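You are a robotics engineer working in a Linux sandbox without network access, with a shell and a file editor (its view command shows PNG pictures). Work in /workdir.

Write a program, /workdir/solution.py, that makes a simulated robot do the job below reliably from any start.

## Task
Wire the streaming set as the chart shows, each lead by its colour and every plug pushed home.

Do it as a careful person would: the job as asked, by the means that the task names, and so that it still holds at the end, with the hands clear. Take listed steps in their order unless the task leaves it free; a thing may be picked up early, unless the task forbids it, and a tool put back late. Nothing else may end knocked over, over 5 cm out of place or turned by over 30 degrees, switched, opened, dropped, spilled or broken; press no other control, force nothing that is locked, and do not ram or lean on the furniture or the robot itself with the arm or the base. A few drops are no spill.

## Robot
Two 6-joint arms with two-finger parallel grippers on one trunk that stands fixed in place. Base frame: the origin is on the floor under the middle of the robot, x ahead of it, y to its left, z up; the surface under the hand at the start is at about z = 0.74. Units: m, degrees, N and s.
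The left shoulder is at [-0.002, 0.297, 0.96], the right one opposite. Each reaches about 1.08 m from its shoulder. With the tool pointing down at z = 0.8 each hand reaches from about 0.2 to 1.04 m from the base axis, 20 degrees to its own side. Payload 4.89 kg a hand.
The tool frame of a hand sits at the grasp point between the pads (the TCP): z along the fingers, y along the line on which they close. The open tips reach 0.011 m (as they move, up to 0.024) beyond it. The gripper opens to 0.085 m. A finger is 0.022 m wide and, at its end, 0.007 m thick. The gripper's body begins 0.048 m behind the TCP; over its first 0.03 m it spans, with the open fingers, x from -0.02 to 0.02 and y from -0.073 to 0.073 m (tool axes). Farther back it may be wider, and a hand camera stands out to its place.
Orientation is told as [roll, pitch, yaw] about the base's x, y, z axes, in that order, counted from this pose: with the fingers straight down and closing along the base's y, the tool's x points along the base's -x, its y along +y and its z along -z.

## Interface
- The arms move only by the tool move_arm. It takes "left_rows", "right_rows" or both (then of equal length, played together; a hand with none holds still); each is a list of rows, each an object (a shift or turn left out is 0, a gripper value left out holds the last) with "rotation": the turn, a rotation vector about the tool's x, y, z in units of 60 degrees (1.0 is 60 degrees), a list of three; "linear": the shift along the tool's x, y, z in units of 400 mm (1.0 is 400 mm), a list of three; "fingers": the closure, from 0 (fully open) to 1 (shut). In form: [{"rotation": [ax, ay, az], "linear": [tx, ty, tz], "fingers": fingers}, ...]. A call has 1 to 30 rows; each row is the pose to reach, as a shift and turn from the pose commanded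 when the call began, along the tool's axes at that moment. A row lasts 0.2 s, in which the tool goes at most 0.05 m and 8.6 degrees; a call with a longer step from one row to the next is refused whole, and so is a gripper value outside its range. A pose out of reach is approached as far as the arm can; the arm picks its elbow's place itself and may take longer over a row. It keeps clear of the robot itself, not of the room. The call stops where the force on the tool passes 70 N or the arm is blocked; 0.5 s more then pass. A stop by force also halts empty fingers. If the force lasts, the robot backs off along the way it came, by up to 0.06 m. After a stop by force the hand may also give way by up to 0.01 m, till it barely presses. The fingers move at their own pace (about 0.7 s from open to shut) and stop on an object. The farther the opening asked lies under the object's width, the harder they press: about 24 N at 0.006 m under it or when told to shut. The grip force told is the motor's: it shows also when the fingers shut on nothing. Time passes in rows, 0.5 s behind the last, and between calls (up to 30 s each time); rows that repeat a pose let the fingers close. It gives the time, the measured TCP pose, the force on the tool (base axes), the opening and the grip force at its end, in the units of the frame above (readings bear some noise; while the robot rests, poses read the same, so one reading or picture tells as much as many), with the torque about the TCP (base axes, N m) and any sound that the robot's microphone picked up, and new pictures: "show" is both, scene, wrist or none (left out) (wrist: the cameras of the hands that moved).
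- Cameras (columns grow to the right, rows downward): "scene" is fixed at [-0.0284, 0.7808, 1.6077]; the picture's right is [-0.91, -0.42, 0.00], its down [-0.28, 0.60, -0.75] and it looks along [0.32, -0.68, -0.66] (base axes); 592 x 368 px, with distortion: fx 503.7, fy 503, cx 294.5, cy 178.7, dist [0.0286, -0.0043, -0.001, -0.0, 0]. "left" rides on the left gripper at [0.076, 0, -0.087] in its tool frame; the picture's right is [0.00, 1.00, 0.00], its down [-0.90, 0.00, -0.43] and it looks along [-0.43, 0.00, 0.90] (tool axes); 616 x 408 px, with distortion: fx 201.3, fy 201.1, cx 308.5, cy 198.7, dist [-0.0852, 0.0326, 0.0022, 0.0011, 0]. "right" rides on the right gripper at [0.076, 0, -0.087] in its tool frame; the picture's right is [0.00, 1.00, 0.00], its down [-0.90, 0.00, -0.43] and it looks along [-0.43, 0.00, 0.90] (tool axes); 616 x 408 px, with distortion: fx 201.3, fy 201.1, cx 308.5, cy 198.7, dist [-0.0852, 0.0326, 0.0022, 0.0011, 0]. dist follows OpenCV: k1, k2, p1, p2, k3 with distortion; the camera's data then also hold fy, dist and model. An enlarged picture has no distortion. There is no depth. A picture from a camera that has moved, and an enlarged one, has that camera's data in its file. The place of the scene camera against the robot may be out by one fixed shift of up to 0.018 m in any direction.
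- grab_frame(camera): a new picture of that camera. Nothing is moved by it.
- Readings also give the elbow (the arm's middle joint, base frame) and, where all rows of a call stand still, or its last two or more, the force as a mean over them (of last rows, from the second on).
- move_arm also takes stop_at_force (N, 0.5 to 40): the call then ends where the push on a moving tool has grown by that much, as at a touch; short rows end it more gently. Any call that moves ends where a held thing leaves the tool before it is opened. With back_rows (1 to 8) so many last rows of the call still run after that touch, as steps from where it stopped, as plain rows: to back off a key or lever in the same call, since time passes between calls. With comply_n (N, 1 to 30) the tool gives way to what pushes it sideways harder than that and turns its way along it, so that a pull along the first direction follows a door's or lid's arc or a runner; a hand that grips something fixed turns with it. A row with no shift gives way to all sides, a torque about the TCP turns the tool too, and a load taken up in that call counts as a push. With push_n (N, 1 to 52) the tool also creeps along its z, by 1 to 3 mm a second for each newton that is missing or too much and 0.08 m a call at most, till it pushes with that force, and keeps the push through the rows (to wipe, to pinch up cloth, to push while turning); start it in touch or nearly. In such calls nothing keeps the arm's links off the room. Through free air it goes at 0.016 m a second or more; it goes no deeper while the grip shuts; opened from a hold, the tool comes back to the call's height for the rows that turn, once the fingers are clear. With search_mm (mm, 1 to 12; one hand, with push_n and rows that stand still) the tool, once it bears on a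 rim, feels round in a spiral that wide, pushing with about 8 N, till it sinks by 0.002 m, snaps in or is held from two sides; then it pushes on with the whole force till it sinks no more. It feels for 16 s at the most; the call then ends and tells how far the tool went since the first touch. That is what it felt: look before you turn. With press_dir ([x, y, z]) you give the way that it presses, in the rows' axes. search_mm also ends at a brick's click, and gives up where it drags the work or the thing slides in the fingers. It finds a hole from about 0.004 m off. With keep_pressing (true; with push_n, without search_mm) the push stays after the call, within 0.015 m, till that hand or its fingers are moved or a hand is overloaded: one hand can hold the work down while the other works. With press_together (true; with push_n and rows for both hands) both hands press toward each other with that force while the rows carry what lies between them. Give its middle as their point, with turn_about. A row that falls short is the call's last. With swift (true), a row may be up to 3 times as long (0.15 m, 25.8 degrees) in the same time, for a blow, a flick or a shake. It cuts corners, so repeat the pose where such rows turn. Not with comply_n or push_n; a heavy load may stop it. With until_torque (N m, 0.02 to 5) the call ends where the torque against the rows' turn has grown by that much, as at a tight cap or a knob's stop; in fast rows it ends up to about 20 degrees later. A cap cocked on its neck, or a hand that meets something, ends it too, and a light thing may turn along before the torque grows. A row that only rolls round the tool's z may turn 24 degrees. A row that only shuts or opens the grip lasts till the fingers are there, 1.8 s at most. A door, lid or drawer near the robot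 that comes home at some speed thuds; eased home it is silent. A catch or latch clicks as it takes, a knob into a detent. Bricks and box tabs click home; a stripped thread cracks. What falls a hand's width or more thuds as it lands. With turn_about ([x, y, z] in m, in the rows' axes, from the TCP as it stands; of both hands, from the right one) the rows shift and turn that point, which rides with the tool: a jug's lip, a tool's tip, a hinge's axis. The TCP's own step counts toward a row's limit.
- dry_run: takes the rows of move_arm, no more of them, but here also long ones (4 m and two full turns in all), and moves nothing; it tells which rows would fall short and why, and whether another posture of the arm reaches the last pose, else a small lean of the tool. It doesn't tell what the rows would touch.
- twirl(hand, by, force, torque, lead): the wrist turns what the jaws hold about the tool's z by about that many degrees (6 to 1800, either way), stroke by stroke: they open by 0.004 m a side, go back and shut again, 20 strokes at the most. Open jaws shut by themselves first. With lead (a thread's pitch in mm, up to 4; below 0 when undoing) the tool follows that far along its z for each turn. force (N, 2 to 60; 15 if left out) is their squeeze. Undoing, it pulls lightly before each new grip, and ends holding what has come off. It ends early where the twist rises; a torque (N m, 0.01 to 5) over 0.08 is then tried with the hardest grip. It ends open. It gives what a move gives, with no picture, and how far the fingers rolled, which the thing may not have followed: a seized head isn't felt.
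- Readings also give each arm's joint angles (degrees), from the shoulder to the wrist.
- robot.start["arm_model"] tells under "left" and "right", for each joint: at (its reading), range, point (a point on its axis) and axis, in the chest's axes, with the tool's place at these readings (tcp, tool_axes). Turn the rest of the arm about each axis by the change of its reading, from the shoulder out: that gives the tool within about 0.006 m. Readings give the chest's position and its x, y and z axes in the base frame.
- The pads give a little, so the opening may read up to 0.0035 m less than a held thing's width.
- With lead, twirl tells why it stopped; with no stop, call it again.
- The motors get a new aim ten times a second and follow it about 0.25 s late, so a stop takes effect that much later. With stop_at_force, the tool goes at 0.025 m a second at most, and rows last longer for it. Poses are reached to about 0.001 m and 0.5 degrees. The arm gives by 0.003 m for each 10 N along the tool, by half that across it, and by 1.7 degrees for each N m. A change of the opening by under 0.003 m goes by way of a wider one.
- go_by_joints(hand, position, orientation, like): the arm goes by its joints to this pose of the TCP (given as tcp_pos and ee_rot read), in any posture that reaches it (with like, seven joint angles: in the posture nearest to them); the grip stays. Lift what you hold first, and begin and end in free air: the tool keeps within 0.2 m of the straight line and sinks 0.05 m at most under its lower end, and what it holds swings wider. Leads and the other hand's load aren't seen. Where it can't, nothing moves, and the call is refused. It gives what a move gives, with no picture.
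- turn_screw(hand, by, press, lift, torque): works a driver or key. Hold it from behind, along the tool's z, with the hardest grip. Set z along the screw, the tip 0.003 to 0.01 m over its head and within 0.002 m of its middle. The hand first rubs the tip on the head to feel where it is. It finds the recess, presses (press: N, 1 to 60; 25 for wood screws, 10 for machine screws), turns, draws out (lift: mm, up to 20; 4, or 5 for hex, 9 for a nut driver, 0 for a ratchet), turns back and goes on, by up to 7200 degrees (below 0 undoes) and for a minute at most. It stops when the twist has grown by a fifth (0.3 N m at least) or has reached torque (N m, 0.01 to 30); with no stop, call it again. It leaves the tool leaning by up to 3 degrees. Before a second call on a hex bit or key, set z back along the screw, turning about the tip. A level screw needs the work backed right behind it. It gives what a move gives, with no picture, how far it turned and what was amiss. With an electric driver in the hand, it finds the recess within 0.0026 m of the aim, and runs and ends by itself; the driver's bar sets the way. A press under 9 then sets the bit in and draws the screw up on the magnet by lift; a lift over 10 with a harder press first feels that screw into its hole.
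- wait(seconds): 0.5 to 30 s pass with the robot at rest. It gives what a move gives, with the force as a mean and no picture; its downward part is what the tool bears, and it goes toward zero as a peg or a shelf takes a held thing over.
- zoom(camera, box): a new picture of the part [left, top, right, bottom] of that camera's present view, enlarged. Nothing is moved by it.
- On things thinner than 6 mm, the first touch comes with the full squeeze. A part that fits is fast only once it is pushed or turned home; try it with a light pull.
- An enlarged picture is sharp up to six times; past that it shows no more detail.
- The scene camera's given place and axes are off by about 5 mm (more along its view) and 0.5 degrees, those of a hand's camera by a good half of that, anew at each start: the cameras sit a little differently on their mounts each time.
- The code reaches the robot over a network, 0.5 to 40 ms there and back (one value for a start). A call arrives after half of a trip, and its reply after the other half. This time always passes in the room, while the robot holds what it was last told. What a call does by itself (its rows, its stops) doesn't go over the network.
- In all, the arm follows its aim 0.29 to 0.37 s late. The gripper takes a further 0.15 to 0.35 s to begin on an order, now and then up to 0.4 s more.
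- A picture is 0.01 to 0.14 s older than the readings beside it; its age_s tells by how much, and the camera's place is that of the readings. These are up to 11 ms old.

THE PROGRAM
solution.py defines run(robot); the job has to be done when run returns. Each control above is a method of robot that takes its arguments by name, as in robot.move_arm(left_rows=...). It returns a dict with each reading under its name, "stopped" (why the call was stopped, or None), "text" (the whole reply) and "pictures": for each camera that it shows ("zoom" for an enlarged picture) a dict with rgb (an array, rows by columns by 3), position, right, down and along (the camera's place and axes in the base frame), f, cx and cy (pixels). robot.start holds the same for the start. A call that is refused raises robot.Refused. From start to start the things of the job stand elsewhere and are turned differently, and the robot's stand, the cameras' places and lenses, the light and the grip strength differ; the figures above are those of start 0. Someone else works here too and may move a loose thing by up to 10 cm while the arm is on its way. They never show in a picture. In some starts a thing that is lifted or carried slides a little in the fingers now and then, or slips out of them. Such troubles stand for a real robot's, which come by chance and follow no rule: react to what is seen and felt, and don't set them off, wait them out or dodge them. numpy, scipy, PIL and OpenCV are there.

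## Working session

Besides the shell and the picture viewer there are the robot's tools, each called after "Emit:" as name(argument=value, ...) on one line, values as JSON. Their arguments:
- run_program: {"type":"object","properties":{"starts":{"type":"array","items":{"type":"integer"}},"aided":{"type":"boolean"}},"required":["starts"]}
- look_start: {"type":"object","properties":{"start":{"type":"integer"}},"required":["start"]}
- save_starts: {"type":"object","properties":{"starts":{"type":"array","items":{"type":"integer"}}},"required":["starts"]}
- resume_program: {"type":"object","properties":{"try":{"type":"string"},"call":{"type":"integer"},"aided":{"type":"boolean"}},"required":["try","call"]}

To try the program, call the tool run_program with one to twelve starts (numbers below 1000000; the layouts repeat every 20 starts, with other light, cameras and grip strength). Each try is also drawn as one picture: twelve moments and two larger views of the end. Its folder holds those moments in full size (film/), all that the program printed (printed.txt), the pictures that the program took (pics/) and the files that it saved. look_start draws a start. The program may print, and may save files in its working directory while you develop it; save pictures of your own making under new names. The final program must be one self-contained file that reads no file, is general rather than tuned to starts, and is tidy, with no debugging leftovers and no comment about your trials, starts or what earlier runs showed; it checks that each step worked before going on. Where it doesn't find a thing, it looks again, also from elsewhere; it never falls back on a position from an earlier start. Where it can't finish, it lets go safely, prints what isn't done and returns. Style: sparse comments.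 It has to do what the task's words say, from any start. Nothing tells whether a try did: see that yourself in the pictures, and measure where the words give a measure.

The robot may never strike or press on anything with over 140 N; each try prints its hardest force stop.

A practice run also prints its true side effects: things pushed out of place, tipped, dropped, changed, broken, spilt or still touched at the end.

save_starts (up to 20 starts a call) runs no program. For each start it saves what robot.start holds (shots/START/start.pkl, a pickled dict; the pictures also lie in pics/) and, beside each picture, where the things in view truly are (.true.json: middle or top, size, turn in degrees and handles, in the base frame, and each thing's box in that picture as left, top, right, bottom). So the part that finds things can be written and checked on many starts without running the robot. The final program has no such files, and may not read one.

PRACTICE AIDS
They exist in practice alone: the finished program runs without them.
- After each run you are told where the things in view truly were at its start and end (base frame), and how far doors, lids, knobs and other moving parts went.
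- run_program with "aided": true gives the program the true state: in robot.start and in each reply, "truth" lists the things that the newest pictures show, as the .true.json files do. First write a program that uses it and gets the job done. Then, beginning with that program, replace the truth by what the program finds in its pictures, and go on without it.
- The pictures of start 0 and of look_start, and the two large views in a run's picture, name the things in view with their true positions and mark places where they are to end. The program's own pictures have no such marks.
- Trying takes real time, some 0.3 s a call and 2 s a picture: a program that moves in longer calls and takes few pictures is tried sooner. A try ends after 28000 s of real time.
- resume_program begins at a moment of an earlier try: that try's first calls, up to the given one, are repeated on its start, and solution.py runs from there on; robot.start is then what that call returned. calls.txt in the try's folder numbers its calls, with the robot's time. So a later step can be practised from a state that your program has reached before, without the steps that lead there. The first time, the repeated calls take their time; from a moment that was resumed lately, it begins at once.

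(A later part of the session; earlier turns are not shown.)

View /workdir/v/a.png

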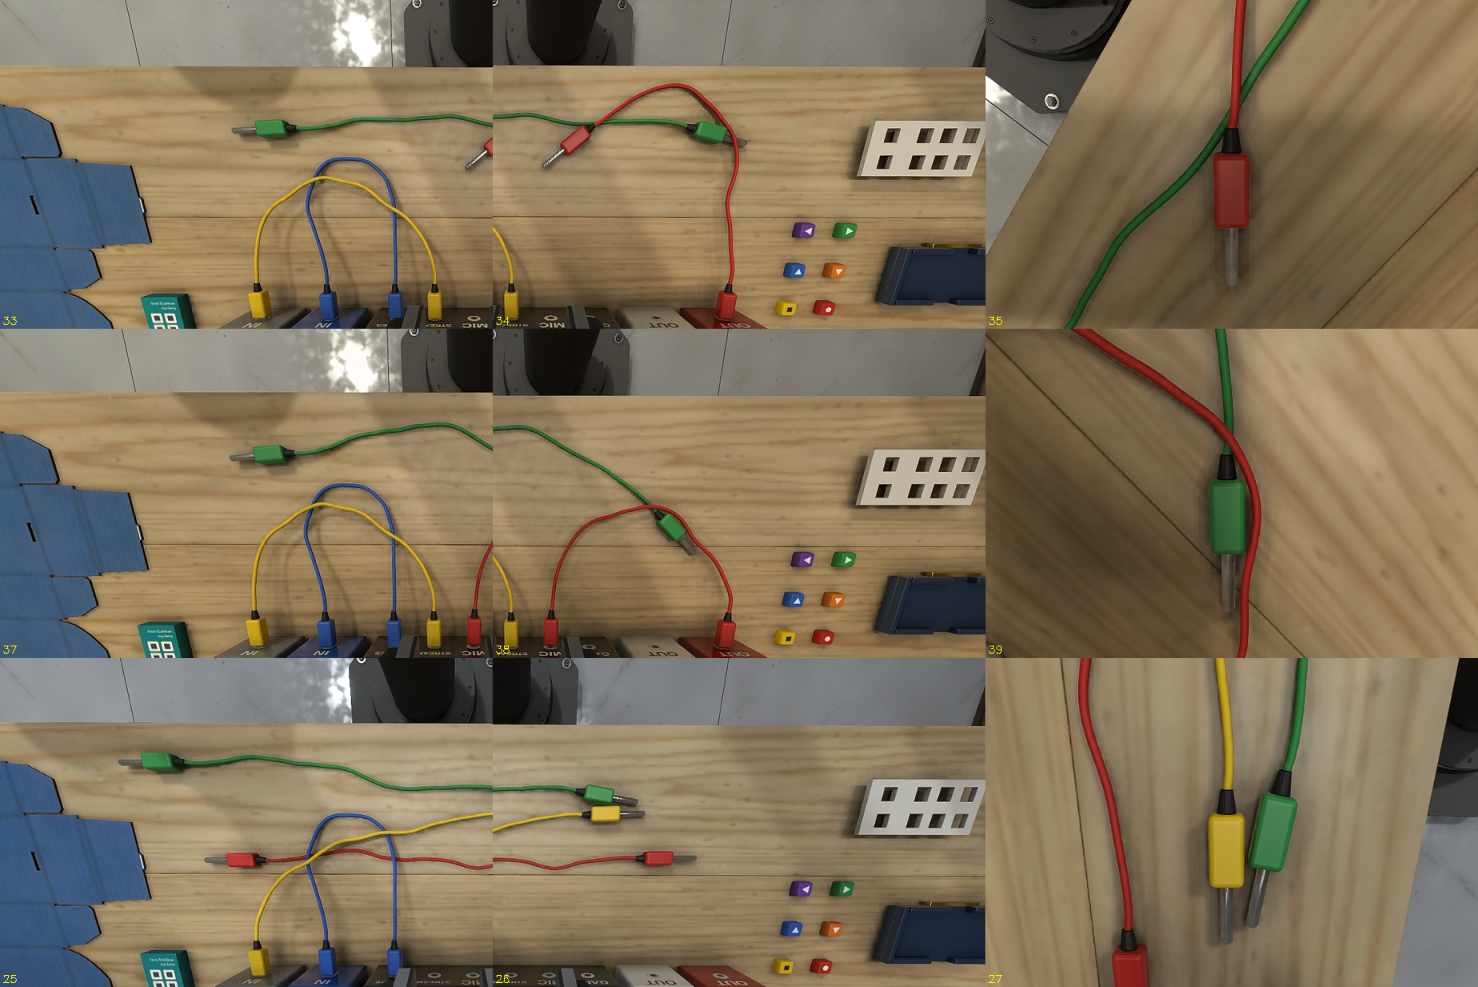

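```bash
cd /workdir && ls -la . dev && sed -n 1,450p dev/main.py
```

```text
.:
total 88
drwxr-xr-x  8 agent agent  4096 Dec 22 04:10 .
drwxr-xr-x 22 root  root   4096 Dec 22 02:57 ..
-rwxr-xr-x  1 agent agent   374 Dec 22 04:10 brief.sh
drwxr-xr-x  2 agent agent  4096 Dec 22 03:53 dev
-rw-r--r--  1 agent agent   804 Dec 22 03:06 mont.py
drwxr-xr-x  2 agent agent  4096 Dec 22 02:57 pics
drwxr-xr-x 30 agent agent  4096 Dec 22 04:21 runs
drwxr-xr-x 22 agent agent  4096 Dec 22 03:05 shots
-rw-r--r--  1 agent agent 44929 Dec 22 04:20 solution.py
drwxr-xr-x  3 agent agent  4096 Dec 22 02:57 start0
drwxr-xr-x  2 agent agent  4096 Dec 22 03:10 v
-rw-r--r--  1 agent agent   334 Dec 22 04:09 zm.py

dev:
total 100
drwxr-xr-x 2 agent agent  4096 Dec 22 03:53 .
drwxr-xr-x 8 agent agent  4096 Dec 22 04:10 ..
-rw-r--r-- 1 agent agent  1466 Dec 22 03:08 base0.py
-rw-r--r-- 1 agent agent  1993 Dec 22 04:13 e1.py
-rw-r--r-- 1 agent agent  2823 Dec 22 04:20 e2.py
-rw-r--r-- 1 agent agent  1308 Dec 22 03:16 e3.py
-rw-r--r-- 1 agent agent  1129 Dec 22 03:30 e4.py
-rw-r--r-- 1 agent agent  1483 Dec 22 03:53 held.py
-rw-r--r-- 1 agent agent   540 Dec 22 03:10 m1.py
-rw-r--r-- 1 agent agent  2360 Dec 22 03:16 m2.py
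-rw-r--r-- 1 agent agent  1354 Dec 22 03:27 m3.py
-rw-r--r-- 1 agent agent   434 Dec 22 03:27 m4.py
-rw-r--r-- 1 agent agent 40683 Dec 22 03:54 main.py
-rw-r--r-- 1 agent agent   766 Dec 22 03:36 replay.py
-rw-r--r-- 1 agent agent  1442 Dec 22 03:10 util.py
-rw-r--r-- 1 agent agent  1423 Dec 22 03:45 wrap.py
"""Wire the streaming set: read the chart, then push each plug home in its socket.

Lengths are in metres and angles in degrees. A hand's pose is (x, y, z, yaw, lean, tilt):
a held plug points along the yaw, lean swings the fingers toward its pin and tilt rolls
the hand about it.
"""
from dataclasses import dataclass

import cv2
import numpy as np
from scipy.optimize import least_squares
from scipy.spatial.transform import Rotation

COLOURS = ("red", "green", "blue", "yellow")
WOOD = np.array([1.16, 1.0, 0.76])

# The row of boxes. Its frame: x into the boxes from their front, y to the left, z up from the table.
TABLE_Z = 0.74
SOCKET_Y = np.array([0.229, 0.149, 0.069, 0.023, -0.023, -0.069, -0.149, -0.229])
SOCKET_Z = 0.040
BOX_DEPTH, BOX_HEIGHT, ROW_HALF = 0.090, 0.076, 0.263

# A plug, measured from the middle of its body.
BODY = np.array([0.016, 0.008, 0.008])
ROUNDING = 0.0025
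PIN_TIP, PIN_RADIUS, SLEEVE_END, CABLE_RADIUS = 0.046, 0.0032, -0.026, 0.002

# The hand.
FINGERS_DOWN = np.diag([-1.0, 1.0, -1.0])
CAMERA_AT = np.array([0.0763, 0.0, -0.0863])
CAMERA_AXES = np.array([[0, 1, 0], [-0.9026, 0, -0.4305], [-0.4305, 0, 0.9026]])
FULL_GAP, GRASP_GAP = 0.085, 0.028
FINGERTIP = 0.0245
GRIP_BACK = 0.003
WRIST_OFFSET = 0.133
PARK = (0.52, 0.37, 1.28)
HOVER_Z, CARRY_Z = 0.125, 0.062


class Failed(Exception):
    """A step did not work."""


def attitude(yaw, lean=0.0, tilt=0.0):
    return Rotation.from_euler("ZXY", [yaw, tilt, -lean], degrees=True).as_matrix()


def wrap(angle):
    return (angle + 180.0) % 360.0 - 180.0


def disc(diameter):
    size = int(diameter) // 2 * 2 + 1
    return cv2.getStructuringElement(cv2.MORPH_ELLIPSE, (size, size))


def corners(low, high):
    return np.array(np.meshgrid(*zip(low, high))).reshape(3, -1).T


def box_distance(points, low, high):
    low, high = np.asarray(low), np.asarray(high)
    over = np.abs(points - (low + high) / 2) - (high - low) / 2
    return np.linalg.norm(np.maximum(over, 0), axis=-1) + np.minimum(over.max(axis=-1), 0)


class Frame:
    """An origin with axes turned by yaw, lean and tilt."""

    def __init__(self, origin, yaw=0.0, lean=0.0, tilt=0.0):
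        self.origin = np.array(origin, float)
        self.yaw = yaw
        self.axes = attitude(yaw, lean, tilt)

    def world(self, points):
        return self.origin + np.asarray(points, float) @ self.axes.T

    def local(self, points):
        return (np.asarray(points, float) - self.origin) @ self.axes

    def pose(self, point, yaw=0.0, lean=0.0, tilt=0.0):
        return np.r_[self.world(point), self.yaw + yaw, lean, tilt]


class Grid:
    """A raster over a level rectangle of a frame: rows run along its x, columns along its y."""

    def __init__(self, frame, x_span, y_span, step):
        self.frame, self.step = frame, step
        self.corner = np.array([x_span[0], y_span[0]])
        x, y = np.meshgrid(np.arange(*x_span, step), np.arange(*y_span, step), indexing="ij")
        self.x, self.y = x, y
        self.points = frame.world(np.dstack([x, y, np.zeros_like(x)]))

    def cell(self, points):
        return (self.frame.local(points)[..., :2] - self.corner) / self.step

    def point(self, cell):
        return self.frame.world(np.r_[self.corner + np.asarray(cell) * self.step, 0.0])

    def read(self, image, points):
        cells = np.round(self.cell(points)).astype(int)
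        return image[cells[..., 0].clip(0, image.shape[0] - 1), cells[..., 1].clip(0, image.shape[1] - 1)]


# ---------------------------------------------------------------- pictures

class View:
    """An undistorted picture from a hand's camera, placed by that hand's mount correction."""

    def __init__(self, picture, hand):
        self.hand = hand
        self.rgb = picture["rgb"].astype(np.float32) * hand.balance
        self.focal = picture["f"]
        self.centre = np.array([picture["cx"], picture["cy"]])
        self.given_axes = np.array([picture[name] for name in ("right", "down", "along")], float)
        self.given_position = np.array(picture["position"], float)

    def placement(self, mount=None):
        mount = self.hand.mount if mount is None else mount
        axes = Rotation.from_rotvec(mount[3:]).as_matrix() @ self.given_axes
        return self.given_position + mount[:3] @ self.given_axes, axes

    def project(self, points, mount=None):
        position, axes = self.placement(mount)
        seen = (points - position) @ axes.T
        return self.centre + self.focal * seen[..., :2] / np.maximum(seen[..., 2:], 1e-3)

    def rays(self, pixels):
        position, axes = self.placement()
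        flat = (np.asarray(pixels, float) - self.centre) / self.focal
        rays = np.c_[flat, np.ones(len(flat))] @ axes
        return position, rays / np.linalg.norm(rays, axis=1, keepdims=True)

    def sample(self, points, image=None):
        pixels = self.project(points).astype(np.float32)
        return cv2.remap(self.rgb if image is None else image, pixels[..., 0], pixels[..., 1], cv2.INTER_LINEAR)

    def shows(self, points, margin=0):
        pixels = self.project(points)
        return ((pixels >= margin) & (pixels <= np.array(self.rgb.shape[1::-1]) - 1 - margin)).all(axis=-1)


def white_balance(rgb):
    """Channel gains that give the table top its usual hue."""
    hue, saturation, value = cv2.split(cv2.cvtColor(rgb, cv2.COLOR_RGB2HSV))
    wood = (hue > 8) & (hue < 26) & (saturation > 50) & (saturation < 160) & (value > 60)
    if wood.sum() < 3000:
        return np.ones(3, np.float32)
    median = np.median(rgb[wood], axis=0)
    return np.clip(WOOD * median[1] / median, 0.85, 1.15).astype(np.float32)


def log_channels(rgb):
    return np.moveaxis(np.log(rgb + 6.0), -1, 0)


def colour_masks(rgb):
    r, g, b = log_channels(rgb)
    return {
        "red": np.minimum(r - g, r - b) > 0.43,
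        "green": np.minimum(g - r, g - b) > 0.16,
        "blue": (b - g > 0.17) & (b - r > 0.3),
        "yellow": (g - b > 0.6) & (r - g > -0.05) & (r - g < 0.36),
    }


def not_wood(rgb):
    r, g, b = log_channels(rgb)
    return (r - b < 0.08) | (g - b > 0.6) | (r - g > 0.43) | (r - g < -0.03)


# ---------------------------------------------------------------- hands

class Hand:
    def __init__(self, robot, side):
        self.robot, self.side = robot, side
        self.outward = 1.0 if side == "left" else -1.0
        self.lens = robot.start["pictures"][side]
        self.balance = white_balance(self.lens["rgb"])
        self.base = np.array(robot.start["arm_model"][side]["point"][0][:2])
        self.mount = np.zeros(6)
        self.row = self.socket_y = None
        self.reply = robot.start
        self.aim = self.pose()

    def reading(self, name):
        return self.reply[f"{self.side}_{name}"]

    def pose(self):
        turn = Rotation.from_euler("xyz", self.reading("ee_rot"), degrees=True)
        yaw, tilt, pitch = turn.as_euler("ZXY", degrees=True)
        joints = self.reading("joint angles")
        by_joints = self.outward * (joints[6] - joints[0])
        return np.r_[self.reading("tcp_pos"), by_joints + wrap(yaw - by_joints), -pitch, tilt]

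    def frame(self):
        pose = self.pose()
        return Frame(pose[:3], *pose[3:])

    def force(self):
        return np.array(self.reply.get(f"{self.side}_mean force", self.reading("force")), float)

    def gap(self):
        return self.reading("finger_gap")

    def strain(self, pose):
        """How far a pose lies outside the arm's comfortable range; 0 inside it."""
        dx, dy = pose[:2] - self.base
        radius = max(np.hypot(dx, dy), WRIST_OFFSET + 0.01)
        neutral = np.degrees(np.arctan2(dy, dx) + self.outward * np.arcsin(WRIST_OFFSET / radius))
        return 30 * max(0.35 - radius, radius - 0.86, 0) + 0.5 * max(abs(pose[3] - neutral) - 168, 0)

    @staticmethod
    def _rows(start, poses):
        axes = attitude(*start[3:]) @ FINGERS_DOWN
        rows = []
        for pose in poses:
            turn = Rotation.from_matrix(axes.T @ attitude(*pose[3:]) @ FINGERS_DOWN).as_rotvec(degrees=True)
            rows.append({"linear": ((pose[:3] - start[:3]) @ axes / 0.4).tolist(), "rotation": (turn / 60).tolist()})
        return rows

    @staticmethod
    def _steps(start, waypoints, step, turn):
        poses = []
        for end in waypoints:
            change = end - start
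            count = int(np.ceil(max(np.linalg.norm(change[:3]) / step, np.abs(change[3:]).sum() / turn, 1e-6)))
            poses += [start + change * k / count for k in range(1, count + 1)]
            start = end
        return poses

    def follow(self, *waypoints, step=0.045, gap=None, settle=0, **options):
        """Go on from the last aim through the waypoints. False if the move was cut short."""
        poses = self._steps(self.aim, waypoints, step, 8.4)
        poses += [poses[-1]] * settle
        while poses:
            count = 1
            while count < min(30, len(poses)) and np.abs(poses[count][3:] - self.aim[3:]).sum() < 170:
                count += 1
            rows = self._rows(self.aim, poses[:count])
            if gap is not None:
                rows = [dict(row, fingers=1 - gap / FULL_GAP) for row in rows]
            self.reply = self.robot.move_arm(**{f"{self.side}_rows": rows}, **options)
            if self.reply["stopped"] or "out of reach" in self.reply["text"]:
                self.aim = self.pose()
                return False
            self.aim, poses = poses[count - 1], poses[count:]
        return True

    def go(self, *waypoints, **options):
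        """Like follow, for a hand in free air: count from where it is measured to be."""
        self.aim = self.pose()
        return self.follow(*waypoints, **options)

    def grip(self, gap):
        self.follow(self.aim, gap=gap, settle=1)

    def can_reach(self, *waypoints):
        start = self.pose()
        poses = self._steps(start, waypoints, 0.1, 30)
        try:
            return "fall short" not in self.robot.dry_run(**{f"{self.side}_rows": self._rows(start, poses)})["text"]
        except self.robot.Refused:
            return True

    def raised(self, z):
        pose = self.pose()
        pose[2] = max(pose[2], z)
        return pose

    def park(self):
        x, y, z = PARK
        over = self.pose()
        over[0], over[2] = min(over[0], x), max(over[2], TABLE_Z + 0.25)
        self.go(over, np.array([x, self.outward * y, z, 0, 0, 0]))

    def look(self, points):
        """An enlarged picture that takes in these points."""
        frame, lens = self.frame(), self.lens
        seen = (frame.local(points) @ FINGERS_DOWN - CAMERA_AT) @ CAMERA_AXES.T
        seen[:, 2] = np.maximum(seen[:, 2], np.hypot(seen[:, 0], seen[:, 1]) / 2)
        matrix = np.array([[lens["f"], 0, lens["cx"]], [0, lens.get("fy", lens["f"]), lens["cy"]], [0, 0, 1]])
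        pixels = cv2.projectPoints(seen, np.zeros(3), np.zeros(3), matrix, np.array(lens["dist"], float))[0][:, 0]
        size = np.array(lens["rgb"].shape[1::-1])
        low = np.clip(pixels.min(axis=0), 0, size - 30)
        high = np.clip(pixels.max(axis=0), low + 30, size)
        reply = self.robot.zoom(camera=self.side, box=[int(v) for v in (*low, *high)])
        return View(reply["pictures"]["zoom"], self)


# ---------------------------------------------------------------- sockets and chart

def locate_row(views):
    """The row's frame, to a few millimetres, from the pattern of bright rings with dark holes."""
    grid = Grid(Frame([0, 0, TABLE_Z + SOCKET_Z]), (0.3, 0.85), (-0.65, 0.65), 0.002)
    angles = np.linspace(0, 2 * np.pi, 10, endpoint=False)
    circle = 0.0062 * np.c_[np.zeros(10), np.cos(angles), np.sin(angles)]
    score = np.zeros(grid.x.shape, np.float32)
    for view in views:
        white = cv2.GaussianBlur(view.rgb.min(axis=2), (0, 0), 0.7)
        ring = np.sort([view.sample(grid.points + offset, white) for offset in circle], axis=0)[1]
        hole = view.sample(grid.points, white)
        score = np.maximum(score, view.shows(grid.points, 8) * (ring - hole) / (ring + hole + 20))
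    score = cv2.GaussianBlur(cv2.dilate(np.minimum(score, 0.25), disc(5)), (0, 0), 1) / 0.25
    best = (0.0, None)
    for yaw in np.arange(-35, 35.1, 0.5):
        shifts = np.outer(SOCKET_Y, attitude(yaw)[:2, 1]) / grid.step
        total = sum(cv2.warpAffine(score, np.array([[1, 0, -dy], [0, 1, -dx]]), score.shape[::-1]) for dx, dy in shifts)
        if total.max() > best[0]:
            origin = grid.point(np.unravel_index(total.argmax(), total.shape)) - [0, 0, SOCKET_Z]
            best = (total.max(), Frame(origin, yaw))
    print("row match", best[0])
    return best[1] if best[0] > 4.8 else None


def find_ring(view, row, y, reach):
    """The pixel of the socket ring that is expected at y, or None."""
    step, half = 0.00025, 38
    span = np.arange(-half - round(reach / step), half + round(reach / step) + 1) * step
    dy, dz = np.meshgrid(span, span)
    centre = np.array([0, y, SOCKET_Z])
    if not view.shows(row.world(centre), 20):
        return None
    patch = view.sample(row.world(centre + np.dstack([np.zeros_like(dy), dy, dz]))).min(axis=2)
    radius = np.hypot(*np.mgrid[-half:half + 1, -half:half + 1]) * step
    found = None
    # The ring stands out from a dark box; on a white one only its hole does.
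    for outer, needed in ((0.008, 0.85), (1.0, 0.87)):
        template = cv2.GaussianBlur(((radius > 0.0039) & (radius < outer)).astype(np.float32), (0, 0), 1.8)
        match = cv2.matchTemplate(patch, template, cv2.TM_CCOEFF_NORMED)
        i, j = np.unravel_index(match.argmax(), match.shape)
        if match[i, j] > needed and 0 < min(i, j) and max(i, j) < len(match) - 1:
            shift = [(a - c) / (2 * (a - 2 * b + c)) for a, b, c in (match[i, j - 1:j + 2], match[i - 1:i + 2, j])]
            found = view.project(row.world(centre + [0, span[j + half] + shift[0] * step, span[i + half] + shift[1] * step]))
            break
    return found


def adjust(views, row):
    """Fit the camera's mount, the row's frame and the sockets' places to the rings in all views."""
    hand, socket_y = views[0].hand, SOCKET_Y.copy()
    for reach in (0.012, 0.004):
        rings = [(view, k, find_ring(view, row, y, reach)) for view in views for k, y in enumerate(socket_y)]
        rings = [ring for ring in rings if ring[2] is not None]
        if len({id(ring[0]) for ring in rings}) < 4 or len({ring[1] for ring in rings}) < 6:
            return None

        def misfit(values):
            mount, frame, ys = values[:6], Frame(values[6:9], values[9]), values[10:]
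            errors = []
            for view, k, pixel in rings:
                point = frame.world([0, ys[k], SOCKET_Z])
                errors.append((view.project(point, mount) - pixel) * np.linalg.norm(point - view.given_position) / view.focal)
            return np.r_[np.ravel(errors) / 0.00015, mount[:3] / 0.005, mount[3:] / 0.01, (ys - SOCKET_Y) / 0.002]

        start = np.r_[hand.mount, row.origin, row.yaw, socket_y]
        fit = least_squares(misfit, start, loss="soft_l1", x_scale="jac")
        hand.mount, row, socket_y = fit.x[:6], Frame(fit.x[6:9], fit.x[9]), fit.x[10:]
    error = 0.00015 * np.percentile(np.abs(fit.fun[:2 * len(rings)]), 80)
    print("calibrated", hand.side, len(rings), round(error * 1000, 3), hand.mount.round(4), row.origin.round(4), round(row.yaw, 2), socket_y.round(4))
    return (row, socket_y) if error < 0.0005 else None


def read_chart(view):
    """The lead colour of each socket, left to right, from the lines that leave the chart's boxes."""
    r, g, b = log_channels(view.rgb)
    inks = np.array([np.minimum(r - g, r - b) > 0.25, np.minimum(g - r, g - b) > 0.1,
                     (b - g > 0.1) & (b - r > 0.22), (g - b > 0.3) & (abs(r - g) < 0.22)])
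    labels = np.where(inks.any(axis=0), inks.argmax(axis=0), -1)
    paper = (np.ptp([r, g, b], axis=0) < 0.2) & (view.rgb.min(axis=2) > 70)
    widest, side = int(view.focal * 0.025), int(view.focal * 0.012) + 2
    votes = {}
    for line, white in zip(labels, paper):
        edges = np.flatnonzero(np.diff(np.r_[False, line >= 0, False].astype(int))).reshape(-1, 2)
        strokes = [COLOURS[np.bincount(line[a:e]).argmax()] for a, e in edges
                   if 2 <= e - a <= widest and a >= side and e + side < len(line) and white[a - side] and white[e + side - 1]]
        if view.given_axes[0, 1] > 0:
            strokes.reverse()
        if sorted(strokes) == sorted(COLOURS * 2):
            votes[tuple(strokes)] = votes.get(tuple(strokes), 0) + 1
    print("chart votes", votes)
    best = max(votes, key=votes.get, default=None)
    return best if best and votes[best] >= max(4, 0.8 * sum(votes.values())) else None


# ---------------------------------------------------------------- plugs

@dataclass
class Plug:
    colour: str
    frame: Frame
    score: float


def outline(points, radius, slant, size):
    """The mask of a convex solid round a plug's middle, as seen at a slant; all in raster cells."""
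    flat = points[:, :2] + points[:, 2:] * slant
    angles = np.linspace(0, 2 * np.pi, 12, endpoint=False)
    flat = (flat[:, None] + radius * np.c_[np.cos(angles), np.sin(angles)]).reshape(-1, 2)
    hull = cv2.convexHull(np.round((flat[:, ::-1] + size // 2) * 16).astype(np.int32))
    return cv2.fillConvexPoly(np.zeros((size, size), np.uint8), hull, 1, shift=4)


def plug_templates(yaw, slant, step):
    """Weights for the body's colour, the black sleeve and the cable of a plug lying at this yaw."""
    size = 2 * round(0.04 / step) + 1
    turn = attitude(yaw).T / step

    def solid(points, radius):
        return outline(np.array(points) @ turn, radius / step - 0.5, slant, size)

    core = corners(ROUNDING - BODY, BODY - ROUNDING)
    body = solid(core, ROUNDING)
    sleeve = solid([[-0.020, 0, 0], [-0.0235, 0, 0]], 0.0028)
    cable = solid([[-0.031, 0, 0], [-0.035, 0, -0.001]], 0.0018)
    rim = solid(core, ROUNDING + 0.004) & ~body
    return (body / body.sum() - rim / rim.sum()).astype(np.float32), \
        (sleeve / sleeve.sum()).astype(np.float32), (cable / cable.sum()).astype(np.float32)


def find_plugs(view, grid, hidden=None):
    """The loose plugs in a view, matched on a grid at the height of their axes."""
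    rgb = view.sample(grid.points)
    usable = view.shows(grid.points) if hidden is None else view.shows(grid.points) & ~hidden
    masks = {colour: mask & usable for colour, mask in colour_masks(rgb).items()}
    value = rgb.max(axis=2)
    black = np.clip(2.5 - 5 * value / np.median(value[usable]), 0, 1) * usable
    eye = grid.frame.local(view.placement()[0])
    pad = round(0.05 / grid.step)
    plugs = []
    for colour, mask in masks.items():
        crossed = np.any([other for name, other in masks.items() if name != colour], axis=0)
        solid = cv2.morphologyEx(mask.astype(np.uint8), cv2.MORPH_CLOSE, disc(0.003 / grid.step))
        thick = cv2.morphologyEx(solid, cv2.MORPH_OPEN, disc(0.0075 / grid.step))
        thick = cv2.morphologyEx(thick, cv2.MORPH_CLOSE, disc(0.008 / grid.step))
        layers = (np.maximum(mask, 0.4 * crossed), black, cv2.dilate(mask.astype(np.uint8), disc(0.004 / grid.step)))
        layers = [np.pad(layer.astype(np.float32), pad) for layer in layers]
        _, _, stats, middles = cv2.connectedComponentsWithStats(thick)
        for area, middle in zip(stats[1:, cv2.CC_STAT_AREA] * grid.step ** 2, middles[1:, ::-1]):
            if not 130e-6 < area < 1500e-6:
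                continue
            i, j = np.round(middle).astype(int)
            patches = [layer[i:i + 2 * pad + 1, j:j + 2 * pad + 1] for layer in layers]
            slant = (grid.corner + middle * grid.step - eye[:2]) / eye[2]

            def match(yaw):
                parts = [cv2.matchTemplate(patch, template, cv2.TM_CCORR)
                         for patch, template in zip(patches, plug_templates(yaw, slant, grid.step))]
                total = parts[0] + 0.2 * parts[1] + 0.15 * parts[2]
```

```bash
cd /workdir && sed -n 450,900p dev/main.py
```

```text
                total = parts[0] + 0.2 * parts[1] + 0.15 * parts[2]
                at = np.unravel_index(total.argmax(), total.shape)
                return float(total[at]), yaw, np.array(at) - len(total) // 2

            rough = max((match(yaw) for yaw in range(-180, 180, 12)), key=lambda m: m[0])[1]
            score, yaw, shift = max((match(yaw) for yaw in np.arange(rough - 9, rough + 10, 1.5)), key=lambda m: m[0])
            if score > 0.6:
                plugs.append(Plug(colour, Frame(grid.point(shift + [i, j]), wrap(grid.frame.yaw + yaw)), score))
    return plugs


def measure_held(view, colour, grip, expected):
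    """Fit a held plug to its outline. Gives its place in the grip's frame and its pitch, or None."""
    scale = view.focal / np.linalg.norm(grip.world(expected) - view.given_position)
    mask = colour_masks(cv2.GaussianBlur(view.rgb, (0, 0), 0.8))[colour].astype(np.uint8)
    mask = cv2.morphologyEx(mask, cv2.MORPH_CLOSE, disc(0.0006 * scale))
    thick = cv2.morphologyEx(mask, cv2.MORPH_OPEN, disc(0.004 * scale))
    contours = cv2.findContours(thick, cv2.RETR_EXTERNAL, cv2.CHAIN_APPROX_NONE)[0]
    middle = tuple(float(v) for v in view.project(grip.world(expected)))
    contours = [c for c in contours if cv2.contourArea(c) > 250e-6 * scale ** 2 and cv2.pointPolygonTest(c, middle, True) > -0.006 * scale]
    if not contours:
        return None
    eye, rays = view.rays(max(contours, key=cv2.contourArea)[::3, 0])
    eye, rays = grip.local(eye), rays @ grip.axes
    depths = np.linalg.norm(expected - eye) + np.arange(-0.03, 0.03, 0.0007)
    along = eye + rays[:, None] * depths[:, None]

    def misfit(values):
        points = Frame(values[:3], 0, values[3]).local(along)
        miss = (box_distance(points, ROUNDING - BODY, BODY - ROUNDING) - ROUNDING).min(axis=1)
        return np.r_[miss / 0.0003, (values[1:3] - expected[1:]) / 0.00003, values[3] / 0.03]

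    fit = least_squares(misfit, np.r_[expected, 0], loss="cauchy", x_scale=[1e-3, 1e-3, 1e-3, 1], diff_step=None)
    return np.r_[fit.x[0], expected[1:]], 0.0


# ---------------------------------------------------------------- grasps

def gripper_points():
    """Points on the gripper's hull at the grasp opening: x toward the pin, z up from the fingertips."""
    half = GRASP_GAP / 2
    profile = np.array([[0.000, 0.011, half + 0.007], [0.010, 0.011, half + 0.009], [0.016, 0.013, half + 0.014],
                        [0.036, 0.014, half + 0.016], [0.045, 0.018, half + 0.031], [0.095, 0.020, 0.066],
                        [0.120, 0.038, 0.060]])
    heights = np.arange(0, 0.121, 0.004)
    points = []
    for z, x, y in zip(heights, *(np.interp(heights, profile[:, 0], profile[:, k]) for k in (1, 2))):
        points += [(a * x, b, z) for a in (-1, 0, 1) for b in (-y, -(y + half) / 2, -half, half, (y + half) / 2, y)]
    return np.vstack([points, corners((-0.105, -0.025, 0.092), (-0.055, 0.025, 0.12))])


GRIPPER = gripper_points()


@dataclass
class Grasp:
    cost: float
    tilt: float
    slide: float
    height: float

    def fingertips(self, plug, along=0.0, up=0.0):
        """The frame of the fingertips' middle at the plug."""
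        drop = BODY[2] - self.height
        point = plug.frame.world([along - GRIP_BACK, drop * np.tan(np.radians(self.tilt)), up - drop])
        return Frame(point, plug.frame.yaw, 0, self.tilt)

    def pose(self, plug, along=0.0, up=0.0):
        return np.r_[self.fingertips(plug, along, up).world([0, 0, FINGERTIP]), plug.frame.yaw, 0, self.tilt]


class Clutter:
    """What lies round a plug in a view: thick things, cables, and cables that may be off the table."""

    def __init__(self, view, plug, wired, row):
        self.grid = grid = Grid(plug.frame, (-0.075, 0.075), (-0.06, 0.06), 0.001)
        rgb = view.sample(grid.points)
        masks = colour_masks(rgb)
        eye = plug.frame.local(view.placement()[0])
        spread = BODY[2] * np.abs(eye[:2]) / eye[2] + 0.0025
        body = (abs(grid.x) < BODY[0] + spread[0]) & (abs(grid.y) < BODY[1] + spread[1])
        own = body | (abs(grid.y) < 0.0075) & (grid.x > SLEEVE_END - 0.006) & (grid.x < PIN_TIP + 0.004)
        usable = view.shows(grid.points) & (row.local(grid.points)[..., 0] < -0.003) & ~own
        things = (not_wood(rgb) & usable & (np.min(log_channels(rgb), axis=0) > 0) & ~self._floor(grid, row)).astype(np.uint8)
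        self.thick = cv2.morphologyEx(things, cv2.MORPH_OPEN, disc(9))
        self.cables = np.zeros(own.shape, np.uint8)
        self.raised = np.zeros(own.shape, np.uint8)
        for colour, mask in masks.items():
            cable = cv2.morphologyEx((mask & usable).astype(np.uint8), cv2.MORPH_OPEN, np.ones((2, 2), np.uint8))
            self.cables |= cable
            on_top = (mask & (abs(grid.x) < BODY[0]) & (abs(grid.y) < BODY[1] - 0.002)).sum() > 12
            if colour != plug.colour and (colour in wired or on_top):
                self.raised |= cable
        self.raised = cv2.dilate(self.raised, disc(5))

    @staticmethod
    def _floor(grid, row):
        return row.local(grid.points)[..., 0] < -0.26

    def cover(self, layer, plug, start, end):
        """The area of a layer, in square millimetres, that the fingers sweep between two places on the axis."""
        x, y = self.grid.x + GRIP_BACK, abs(self.grid.y)
        swept = (x > min(start, end) - 0.012) & (x < max(start, end) + 0.012) & (y < GRASP_GAP / 2 + 0.009)
        return float(layer[swept].sum())


def plan_grasp(plug, row, taken_y, clutter):
    """The cheapest way to bring the fingers round a plug, or None if the boxes leave no room."""
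    solids = [((0, -ROW_HALF, -1), (BOX_DEPTH, ROW_HALF, BOX_HEIGHT)), ((0.048, -0.24, -1), (0.07, 0.24, 0.09))]
    solids += [((-0.045, y - 0.008, -1), (0, y + 0.008, SOCKET_Z + 0.008)) for y in taken_y]
    best = None
    for tilt in (0, 6, -6, 11, -11, 16, -16, 21, -21):
        for slide in (0, 0.008, -0.008, 0.016, -0.016, 0.026, -0.026, 0.038, -0.038):
            cables = clutter.cover(clutter.cables, plug, 0, slide)
            height = max(0.0047 if cables > 8 else 0.002, 0.001 + (GRASP_GAP / 2 + 0.007) * abs(np.sin(np.radians(tilt))))
            cost = 0.03 * abs(tilt) + 12 * abs(slide) + 0.1 * (slide < 0)
            cost += min(clutter.cover(clutter.raised, plug, slide, slide) / 40, 2.0)
            cost += min(clutter.cover(clutter.thick, plug, 0, slide) / 30, 3.0)
            if best and cost >= best.cost:
                continue
            grasp = Grasp(cost, tilt, slide, height)
            points = row.local(np.vstack([grasp.fingertips(plug, s).world(GRIPPER) for s in (0, slide / 2, slide)]))
            if min(box_distance(points, *solid).min() for solid in solids) > 0.002:
                best = grasp
    return best


# ---------------------------------------------------------------- the job

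class Job:
    def __init__(self, robot):
        self.hands = [Hand(robot, "left"), Hand(robot, "right")]
        self.hand = self.hands[0]
        self.row = None
        self.socket_y = SOCKET_Y
        self.chart = None
        self.home = set()
        self.setbacks = []

    def height(self, z):
        return self.row.origin[2] + z

    def find_row(self):
        for x, y in ((0.38, 0.0), (0.46, 0.0), (0.38, 0.15), (0.38, -0.15), (0.31, 0.0)):
            self.hand.go(np.array([x, y, TABLE_Z + 0.26, 0, 30, 0]), gap=FULL_GAP, settle=2)
            z = TABLE_Z + SOCKET_Z
            views = [self.hand.look(corners((x + 0.08, y + a, z), (x + 0.33, y + b, z))) for a, b in ((-0.3, 0.0), (0.0, 0.3))]
            self.row = locate_row(views)
            if self.row and self.calibrate():
                return
        raise Failed("the sockets were not found")

    def calibrate(self):
        """Look at the sockets from several sides, which also shows how the camera sits on the hand."""
        hand, views = self.hand, []
        stands = [(0.15, 0, 40), (0.04, -45, 35), (0.0, 0, 5), (-0.04, 45, 35), (-0.15, 0, 40),
                  (0.0, 0, 50), (-0.1, -30, 20), (0.1, 30, 20)]
        for y, yaw, lean in stands:
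            camera = Frame([0, y - 0.04 * np.sign(yaw), SOCKET_Z], yaw, lean).world([-0.055, 0, 0.205])
            point = Frame(camera, yaw, lean).world(-CAMERA_AT @ FINGERS_DOWN)
            point[2] = max(point[2], HOVER_Z)
            hand.go(self.row.pose(point, yaw, lean), gap=FULL_GAP, settle=3)
            near = SOCKET_Y[abs(SOCKET_Y - y) < 0.115]
            views.append(hand.look(self.row.world(corners((0, near.min() - 0.025, 0.02), (0, near.max() + 0.025, 0.06)))))
            found = adjust(views, self.row) if len(views) >= 5 else None
            if found:
                self.row, self.socket_y = hand.row, hand.socket_y = found
                return True
        return False

    def find_chart(self):
        for x, z, lean in ((-0.06, 0.27, 60), (-0.02, 0.24, 65), (-0.1, 0.32, 55)):
            self.hand.go(self.row.pose([x, 0, z], 0, lean), gap=FULL_GAP, settle=2)
            self.chart = read_chart(self.hand.look(self.row.world(corners((0.2, -0.22, 0.12), (0.26, 0.22, 0.3)))))
            if self.chart:
                print("chart, left to right:", ", ".join(self.chart))
                return
        raise Failed("the chart could not be read")

    def use(self, hand):
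        if hand is not self.hand:
            self.hand.park()
            self.hand = hand
        if hand.row:
            self.row, self.socket_y = hand.row, hand.socket_y

    def open_sockets(self, colour):
        return [k for k, name in enumerate(self.chart) if name == colour and k not in self.home]

    def wired(self):
        return {self.chart[k] for k in self.home}

    def taken_y(self):
        return [self.socket_y[k] for k in self.home]

    def hidden(self, view, grid):
        """The cells of a grid that show the boxes or the plugs in them."""
        solids = [((-0.001, -ROW_HALF, 0), (BOX_DEPTH, ROW_HALF, BOX_HEIGHT))]
        solids += [((-0.034, y - 0.009, SOCKET_Z - 0.009), (0, y + 0.009, SOCKET_Z + 0.009)) for y in self.taken_y()]
        mask = np.zeros(view.rgb.shape[:2], np.uint8)
        for solid in solids:
            pixels = view.project(self.row.world(corners(*solid)))
            cv2.fillConvexPoly(mask, cv2.convexHull(pixels.clip(-2e4, 2e4).astype(np.int32)), 1)
        return view.sample(grid.points, mask) > 0

    def survey(self, x=-0.08, y=0.0):
        """The loose plugs in front of the boxes, each with the view that shows it best."""
        hand, found = self.hand, []
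        hand.go(hand.raised(self.height(HOVER_Z)), self.row.pose([x, y, 0.28], 0, -10), gap=GRASP_GAP, settle=2)
        level = Frame(self.row.world([0, 0, BODY[2]]), self.row.yaw)
        for span in ((y - 0.46, y + 0.04), (y - 0.04, y + 0.46)):
            view = hand.look(self.row.world(corners((-0.3, span[0], 0), (0.0, span[1], 0))))
            grid = Grid(level, (-0.36, 0.06), (span[0] - 0.05, span[1] + 0.05), 0.001)
            found += [(plug, view) for plug in find_plugs(view, grid, self.hidden(view, grid))]
        kept = []
        for plug, view in sorted(found, key=lambda item: -item[0].score):
            same = [other for other, _ in kept if other.colour == plug.colour]
            print("   seen", plug.colour, self.row.local(plug.frame.origin)[:2].round(3), round(plug.frame.yaw), round(plug.score, 2))
            if plug.score > 0.85 and len(same) < len(self.open_sockets(plug.colour)) and \
                    all(np.linalg.norm(other.frame.origin - plug.frame.origin) > 0.014 for other in same):
                kept.append((plug, view))
        return kept

    def socket_for(self, plug, plugs):
        sockets = self.open_sockets(plug.colour)
        twins = [other for other in plugs if other.colour == plug.colour and other is not plug]
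        if twins:
            is_left = self.row.local(plug.frame.origin)[1] > self.row.local(twins[0].frame.origin)[1]
        else:
            is_left = wrap(plug.frame.yaw - self.row.yaw) > 0
        return sockets[0] if is_left else sockets[-1]

    def choose(self, seen):
        """The next plug, its socket and the hand for it: lead by lead, from the boxes outward."""
        plugs, options = [plug for plug, _ in seen], []
        for plug, view in seen:
            grasp = plan_grasp(plug, self.row, self.taken_y(), Clutter(view, plug, self.wired(), self.row))
            if grasp is None:
                continue
            socket, sockets = self.socket_for(plug, plugs), self.open_sockets(plug.colour)
            cost = grasp.cost
            if len(sockets) == 2:
                cost += 3 - 20 * np.mean([self.row.local(p.frame.origin)[0] for p in plugs if p.colour == plug.colour])
                # Starting at the outer socket keeps the free end away from the things beside the set.
                cost += 1.5 * (abs(SOCKET_Y[socket]) < abs(SOCKET_Y[sockets]).max())
            for hand in self.hands:
                strain = hand.strain(grasp.pose(plug)) + hand.strain(self.row.pose([-0.06, self.socket_y[socket], 0]))
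                repeats = sum(0.7 + (who is hand) for who, place in self.setbacks if np.linalg.norm(place - plug.frame.origin) < 0.02)
                options.append((cost + 3 * strain + repeats + 0.3 * (hand is not self.hand), plug, socket, hand))
                print("   option", plug.colour, socket, hand.side, round(options[-1][0], 2), grasp) if hand is self.hand else None
        return min(options, key=lambda option: option[0])[1:] if options else None

    def sight(self, plug):
        """Hover over a plug and find it afresh."""
        hand = self.hand
        for _ in range(3):
            hover = np.r_[plug.frame.world([0.036, 0, 0])[:2], self.height(HOVER_Z), plug.frame.yaw, 0, 0]
            if not hand.go(hover, gap=GRASP_GAP, settle=2):
                raise Failed("no way to the plug")
            view = hand.look(plug.frame.world(corners((-0.07, -0.08, 0), (0.07, 0.08, 0))))
            grid = Grid(plug.frame, (-0.08, 0.08), (-0.11, 0.11), 0.0005)
            near = [p for p in find_plugs(view, grid, self.hidden(view, grid)) if p.colour == plug.colour and p.score > 0.85]
            if not near:
                raise Failed("the plug is no longer there")
            before, plug = plug, min(near, key=lambda p: np.linalg.norm(p.frame.origin - plug.frame.origin))
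            plug.frame = Frame(plug.frame.origin, before.frame.yaw + wrap(plug.frame.yaw - before.frame.yaw))
            print("   sighted", self.row.local(plug.frame.origin)[:2].round(4), round(plug.frame.yaw), round(plug.score, 2))
            if np.linalg.norm(plug.frame.origin - before.frame.origin) < 0.02 and abs(plug.frame.yaw - before.frame.yaw) < 25:
                return plug, view
        raise Failed("the plug keeps moving")

    def pick(self, plug):
        """Take a plug by its body. Gives where its middle should be in the grip."""
        hand = self.hand
        plug, view = self.sight(plug)
        grasp = plan_grasp(plug, self.row, self.taken_y(), Clutter(view, plug, self.wired(), self.row))
        print("   grasp", grasp)
        if grasp is None:
            raise Failed("no room for the fingers")
        high, low, down = (grasp.pose(plug, grasp.slide, up) for up in (0.085, 0.022, 0))
        if not hand.can_reach(high, low, down, grasp.pose(plug)):
            raise Failed("the plug is out of this hand's reach")
        hand.go(high, low, step=0.03, settle=1)
        if not hand.go(down, grasp.pose(plug), step=0.005, stop_at_force=6):
            print("   touched at", (hand.pose() - grasp.pose(plug)).round(4), hand.reading("force"))
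            if np.linalg.norm(hand.pose()[:3] - grasp.pose(plug)[:3]) > 0.004:
                raise Failed("the fingers met something")
        hand.grip(0.0)
        held = hand.frame().local(plug.frame.origin)
        held[1] = 0
        print("   gripped", hand.gap(), held.round(4), (hand.pose() - grasp.pose(plug)).round(4), hand.force())
        if abs(hand.gap() - 2 * BODY[1]) > 0.006:
            raise Failed("the fingers missed the plug")
        return held

    def holding(self):
        return abs(self.hand.gap() - 2 * BODY[1]) < 0.006

    def pose_for(self, held, pitch, tip, yaw=0.0):
        """The hand's pose that holds the plug level with its pin's tip at a point of the row's frame."""
        offset = Frame(held, 0, pitch).world([PIN_TIP, 0, 0])
        return self.row.pose(tip - attitude(yaw, -pitch) @ offset, yaw, -pitch)

    def carry(self, held, socket):
        hand, y = self.hand, self.socket_y[socket]
        lifted = hand.raised(self.height(CARRY_Z) - held[2])
        x, start_y, _ = self.row.local(lifted[:3])
        clear = lifted.copy()
        clear[:3] = self.row.world([min(x, -0.075), start_y, CARRY_Z - held[2]])
        over = self.pose_for(held, 0, np.array([-0.028, y, CARRY_Z]))
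        ready = self.pose_for(held, 0, np.array([-0.014, y, SOCKET_Z]))
        hand.follow(lifted, step=0.02)
        print("   lifted", hand.gap(), hand.force())
        if not self.holding():
            raise Failed("the plug slipped")
        arrived = hand.go(clear, over, ready, step=0.025, settle=2)
        print("   carried", hand.gap(), hand.force(), hand.reply["stopped"])
        if not self.holding():
            raise Failed("the plug slipped")
        if not arrived:
            raise Failed("no way to the socket")

    def insert(self, colour, held, socket):
        hand, y = self.hand, self.socket_y[socket]
        if abs(hand.gap() - 2 * BODY[1]) > 0.0013:
            raise Failed("the plug sits askew")
        grip = hand.frame()
        view = hand.look(grip.world(held + corners((-0.034, -0.012, -0.008), (0.05, 0.012, 0.008))))
        found = measure_held(view, colour, grip, held)
        print("   held", held.round(4), found)
        if found is None:
            raise Failed("the plug is not seen in the fingers")
        held, pitch = found

        def at(depth):
            return self.pose_for(held, pitch, np.array([depth, y, SOCKET_Z]))

        hand.go(at(-0.005), settle=2)
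        print("   error", (hand.pose() - at(-0.005)).round(4))
        entered = hand.go(at(0.008), step=0.003, stop_at_force=10)
        print("   entered", entered, (hand.pose() - at(0.008)).round(4), hand.force())
        if not entered:
            hand.go(at(-0.014))
            raise Failed("the pin did not enter")
        snapped = False
        for depth in (0.0345, 0.0365, 0.0385):
            hand.follow(at(depth), step=0.006, settle=2)
            snapped |= "snap" in hand.reply["text"]
            print("   pushed", snapped, (hand.pose() - at(0.030)).round(4), hand.force())
            if snapped:
                break
        hand.follow(hand.pose(), settle=1)
        if not snapped:
            raise Failed("the plug did not snap in")

    def let_go(self):
        hand = self.hand
        hand.grip(GRASP_GAP)
        hand.follow(hand.raised(self.height(HOVER_Z)), step=0.03)

    def set_down(self):
        """Lay a held plug on the table, clear of the boxes."""
        hand = self.hand
        pose = hand.pose()
        x, y, z = self.row.local(pose[:3])
        if z > FINGERTIP + 0.015:
            hand.go(np.r_[self.row.world([min(x, -0.08), y, z]), pose[3:]], step=0.02)
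            pose = hand.pose()
            pose[2], pose[4:] = self.height(FINGERTIP + 0.001), 0
            hand.go(pose, step=0.005, stop_at_force=4)

    def wire(self, plug, socket):
        try:
            held = self.pick(plug)
            self.carry(held, socket)
            self.insert(plug.colour, held, socket)
            self.home.add(socket)
            print(f"{plug.colour} plug is home in socket {socket + 1}", self.hand.reply["time_s"])
        except Failed as reason:
            print(f"{plug.colour} plug: {reason}")
            self.setbacks.append((self.hand, plug.frame.origin))
            if self.holding():
                self.set_down()
        self.let_go()

    def run(self):
        self.hands[1].park()
        self.hands[0].park()
        self.hand = self.hands[1]
        self.find_row()
        self.use(self.hands[0])
        self.calibrate()
        self.find_chart()
        for _ in range(14):
            if len(self.home) == len(self.chart):
                break
            choice = self.choose(self.survey())
            if choice is None:
                break
            plug, socket, hand = choice
            print("next:", plug.colour, socket, hand.side)
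            self.use(hand)
            self.wire(plug, socket)
        self.survey()
        print("HOME", len(self.home))


def run(robot):
    job = Job(robot)
    try:
        job.run()
    except Failed as reason:
        print("not done:", reason)
    job.hand.park()
```

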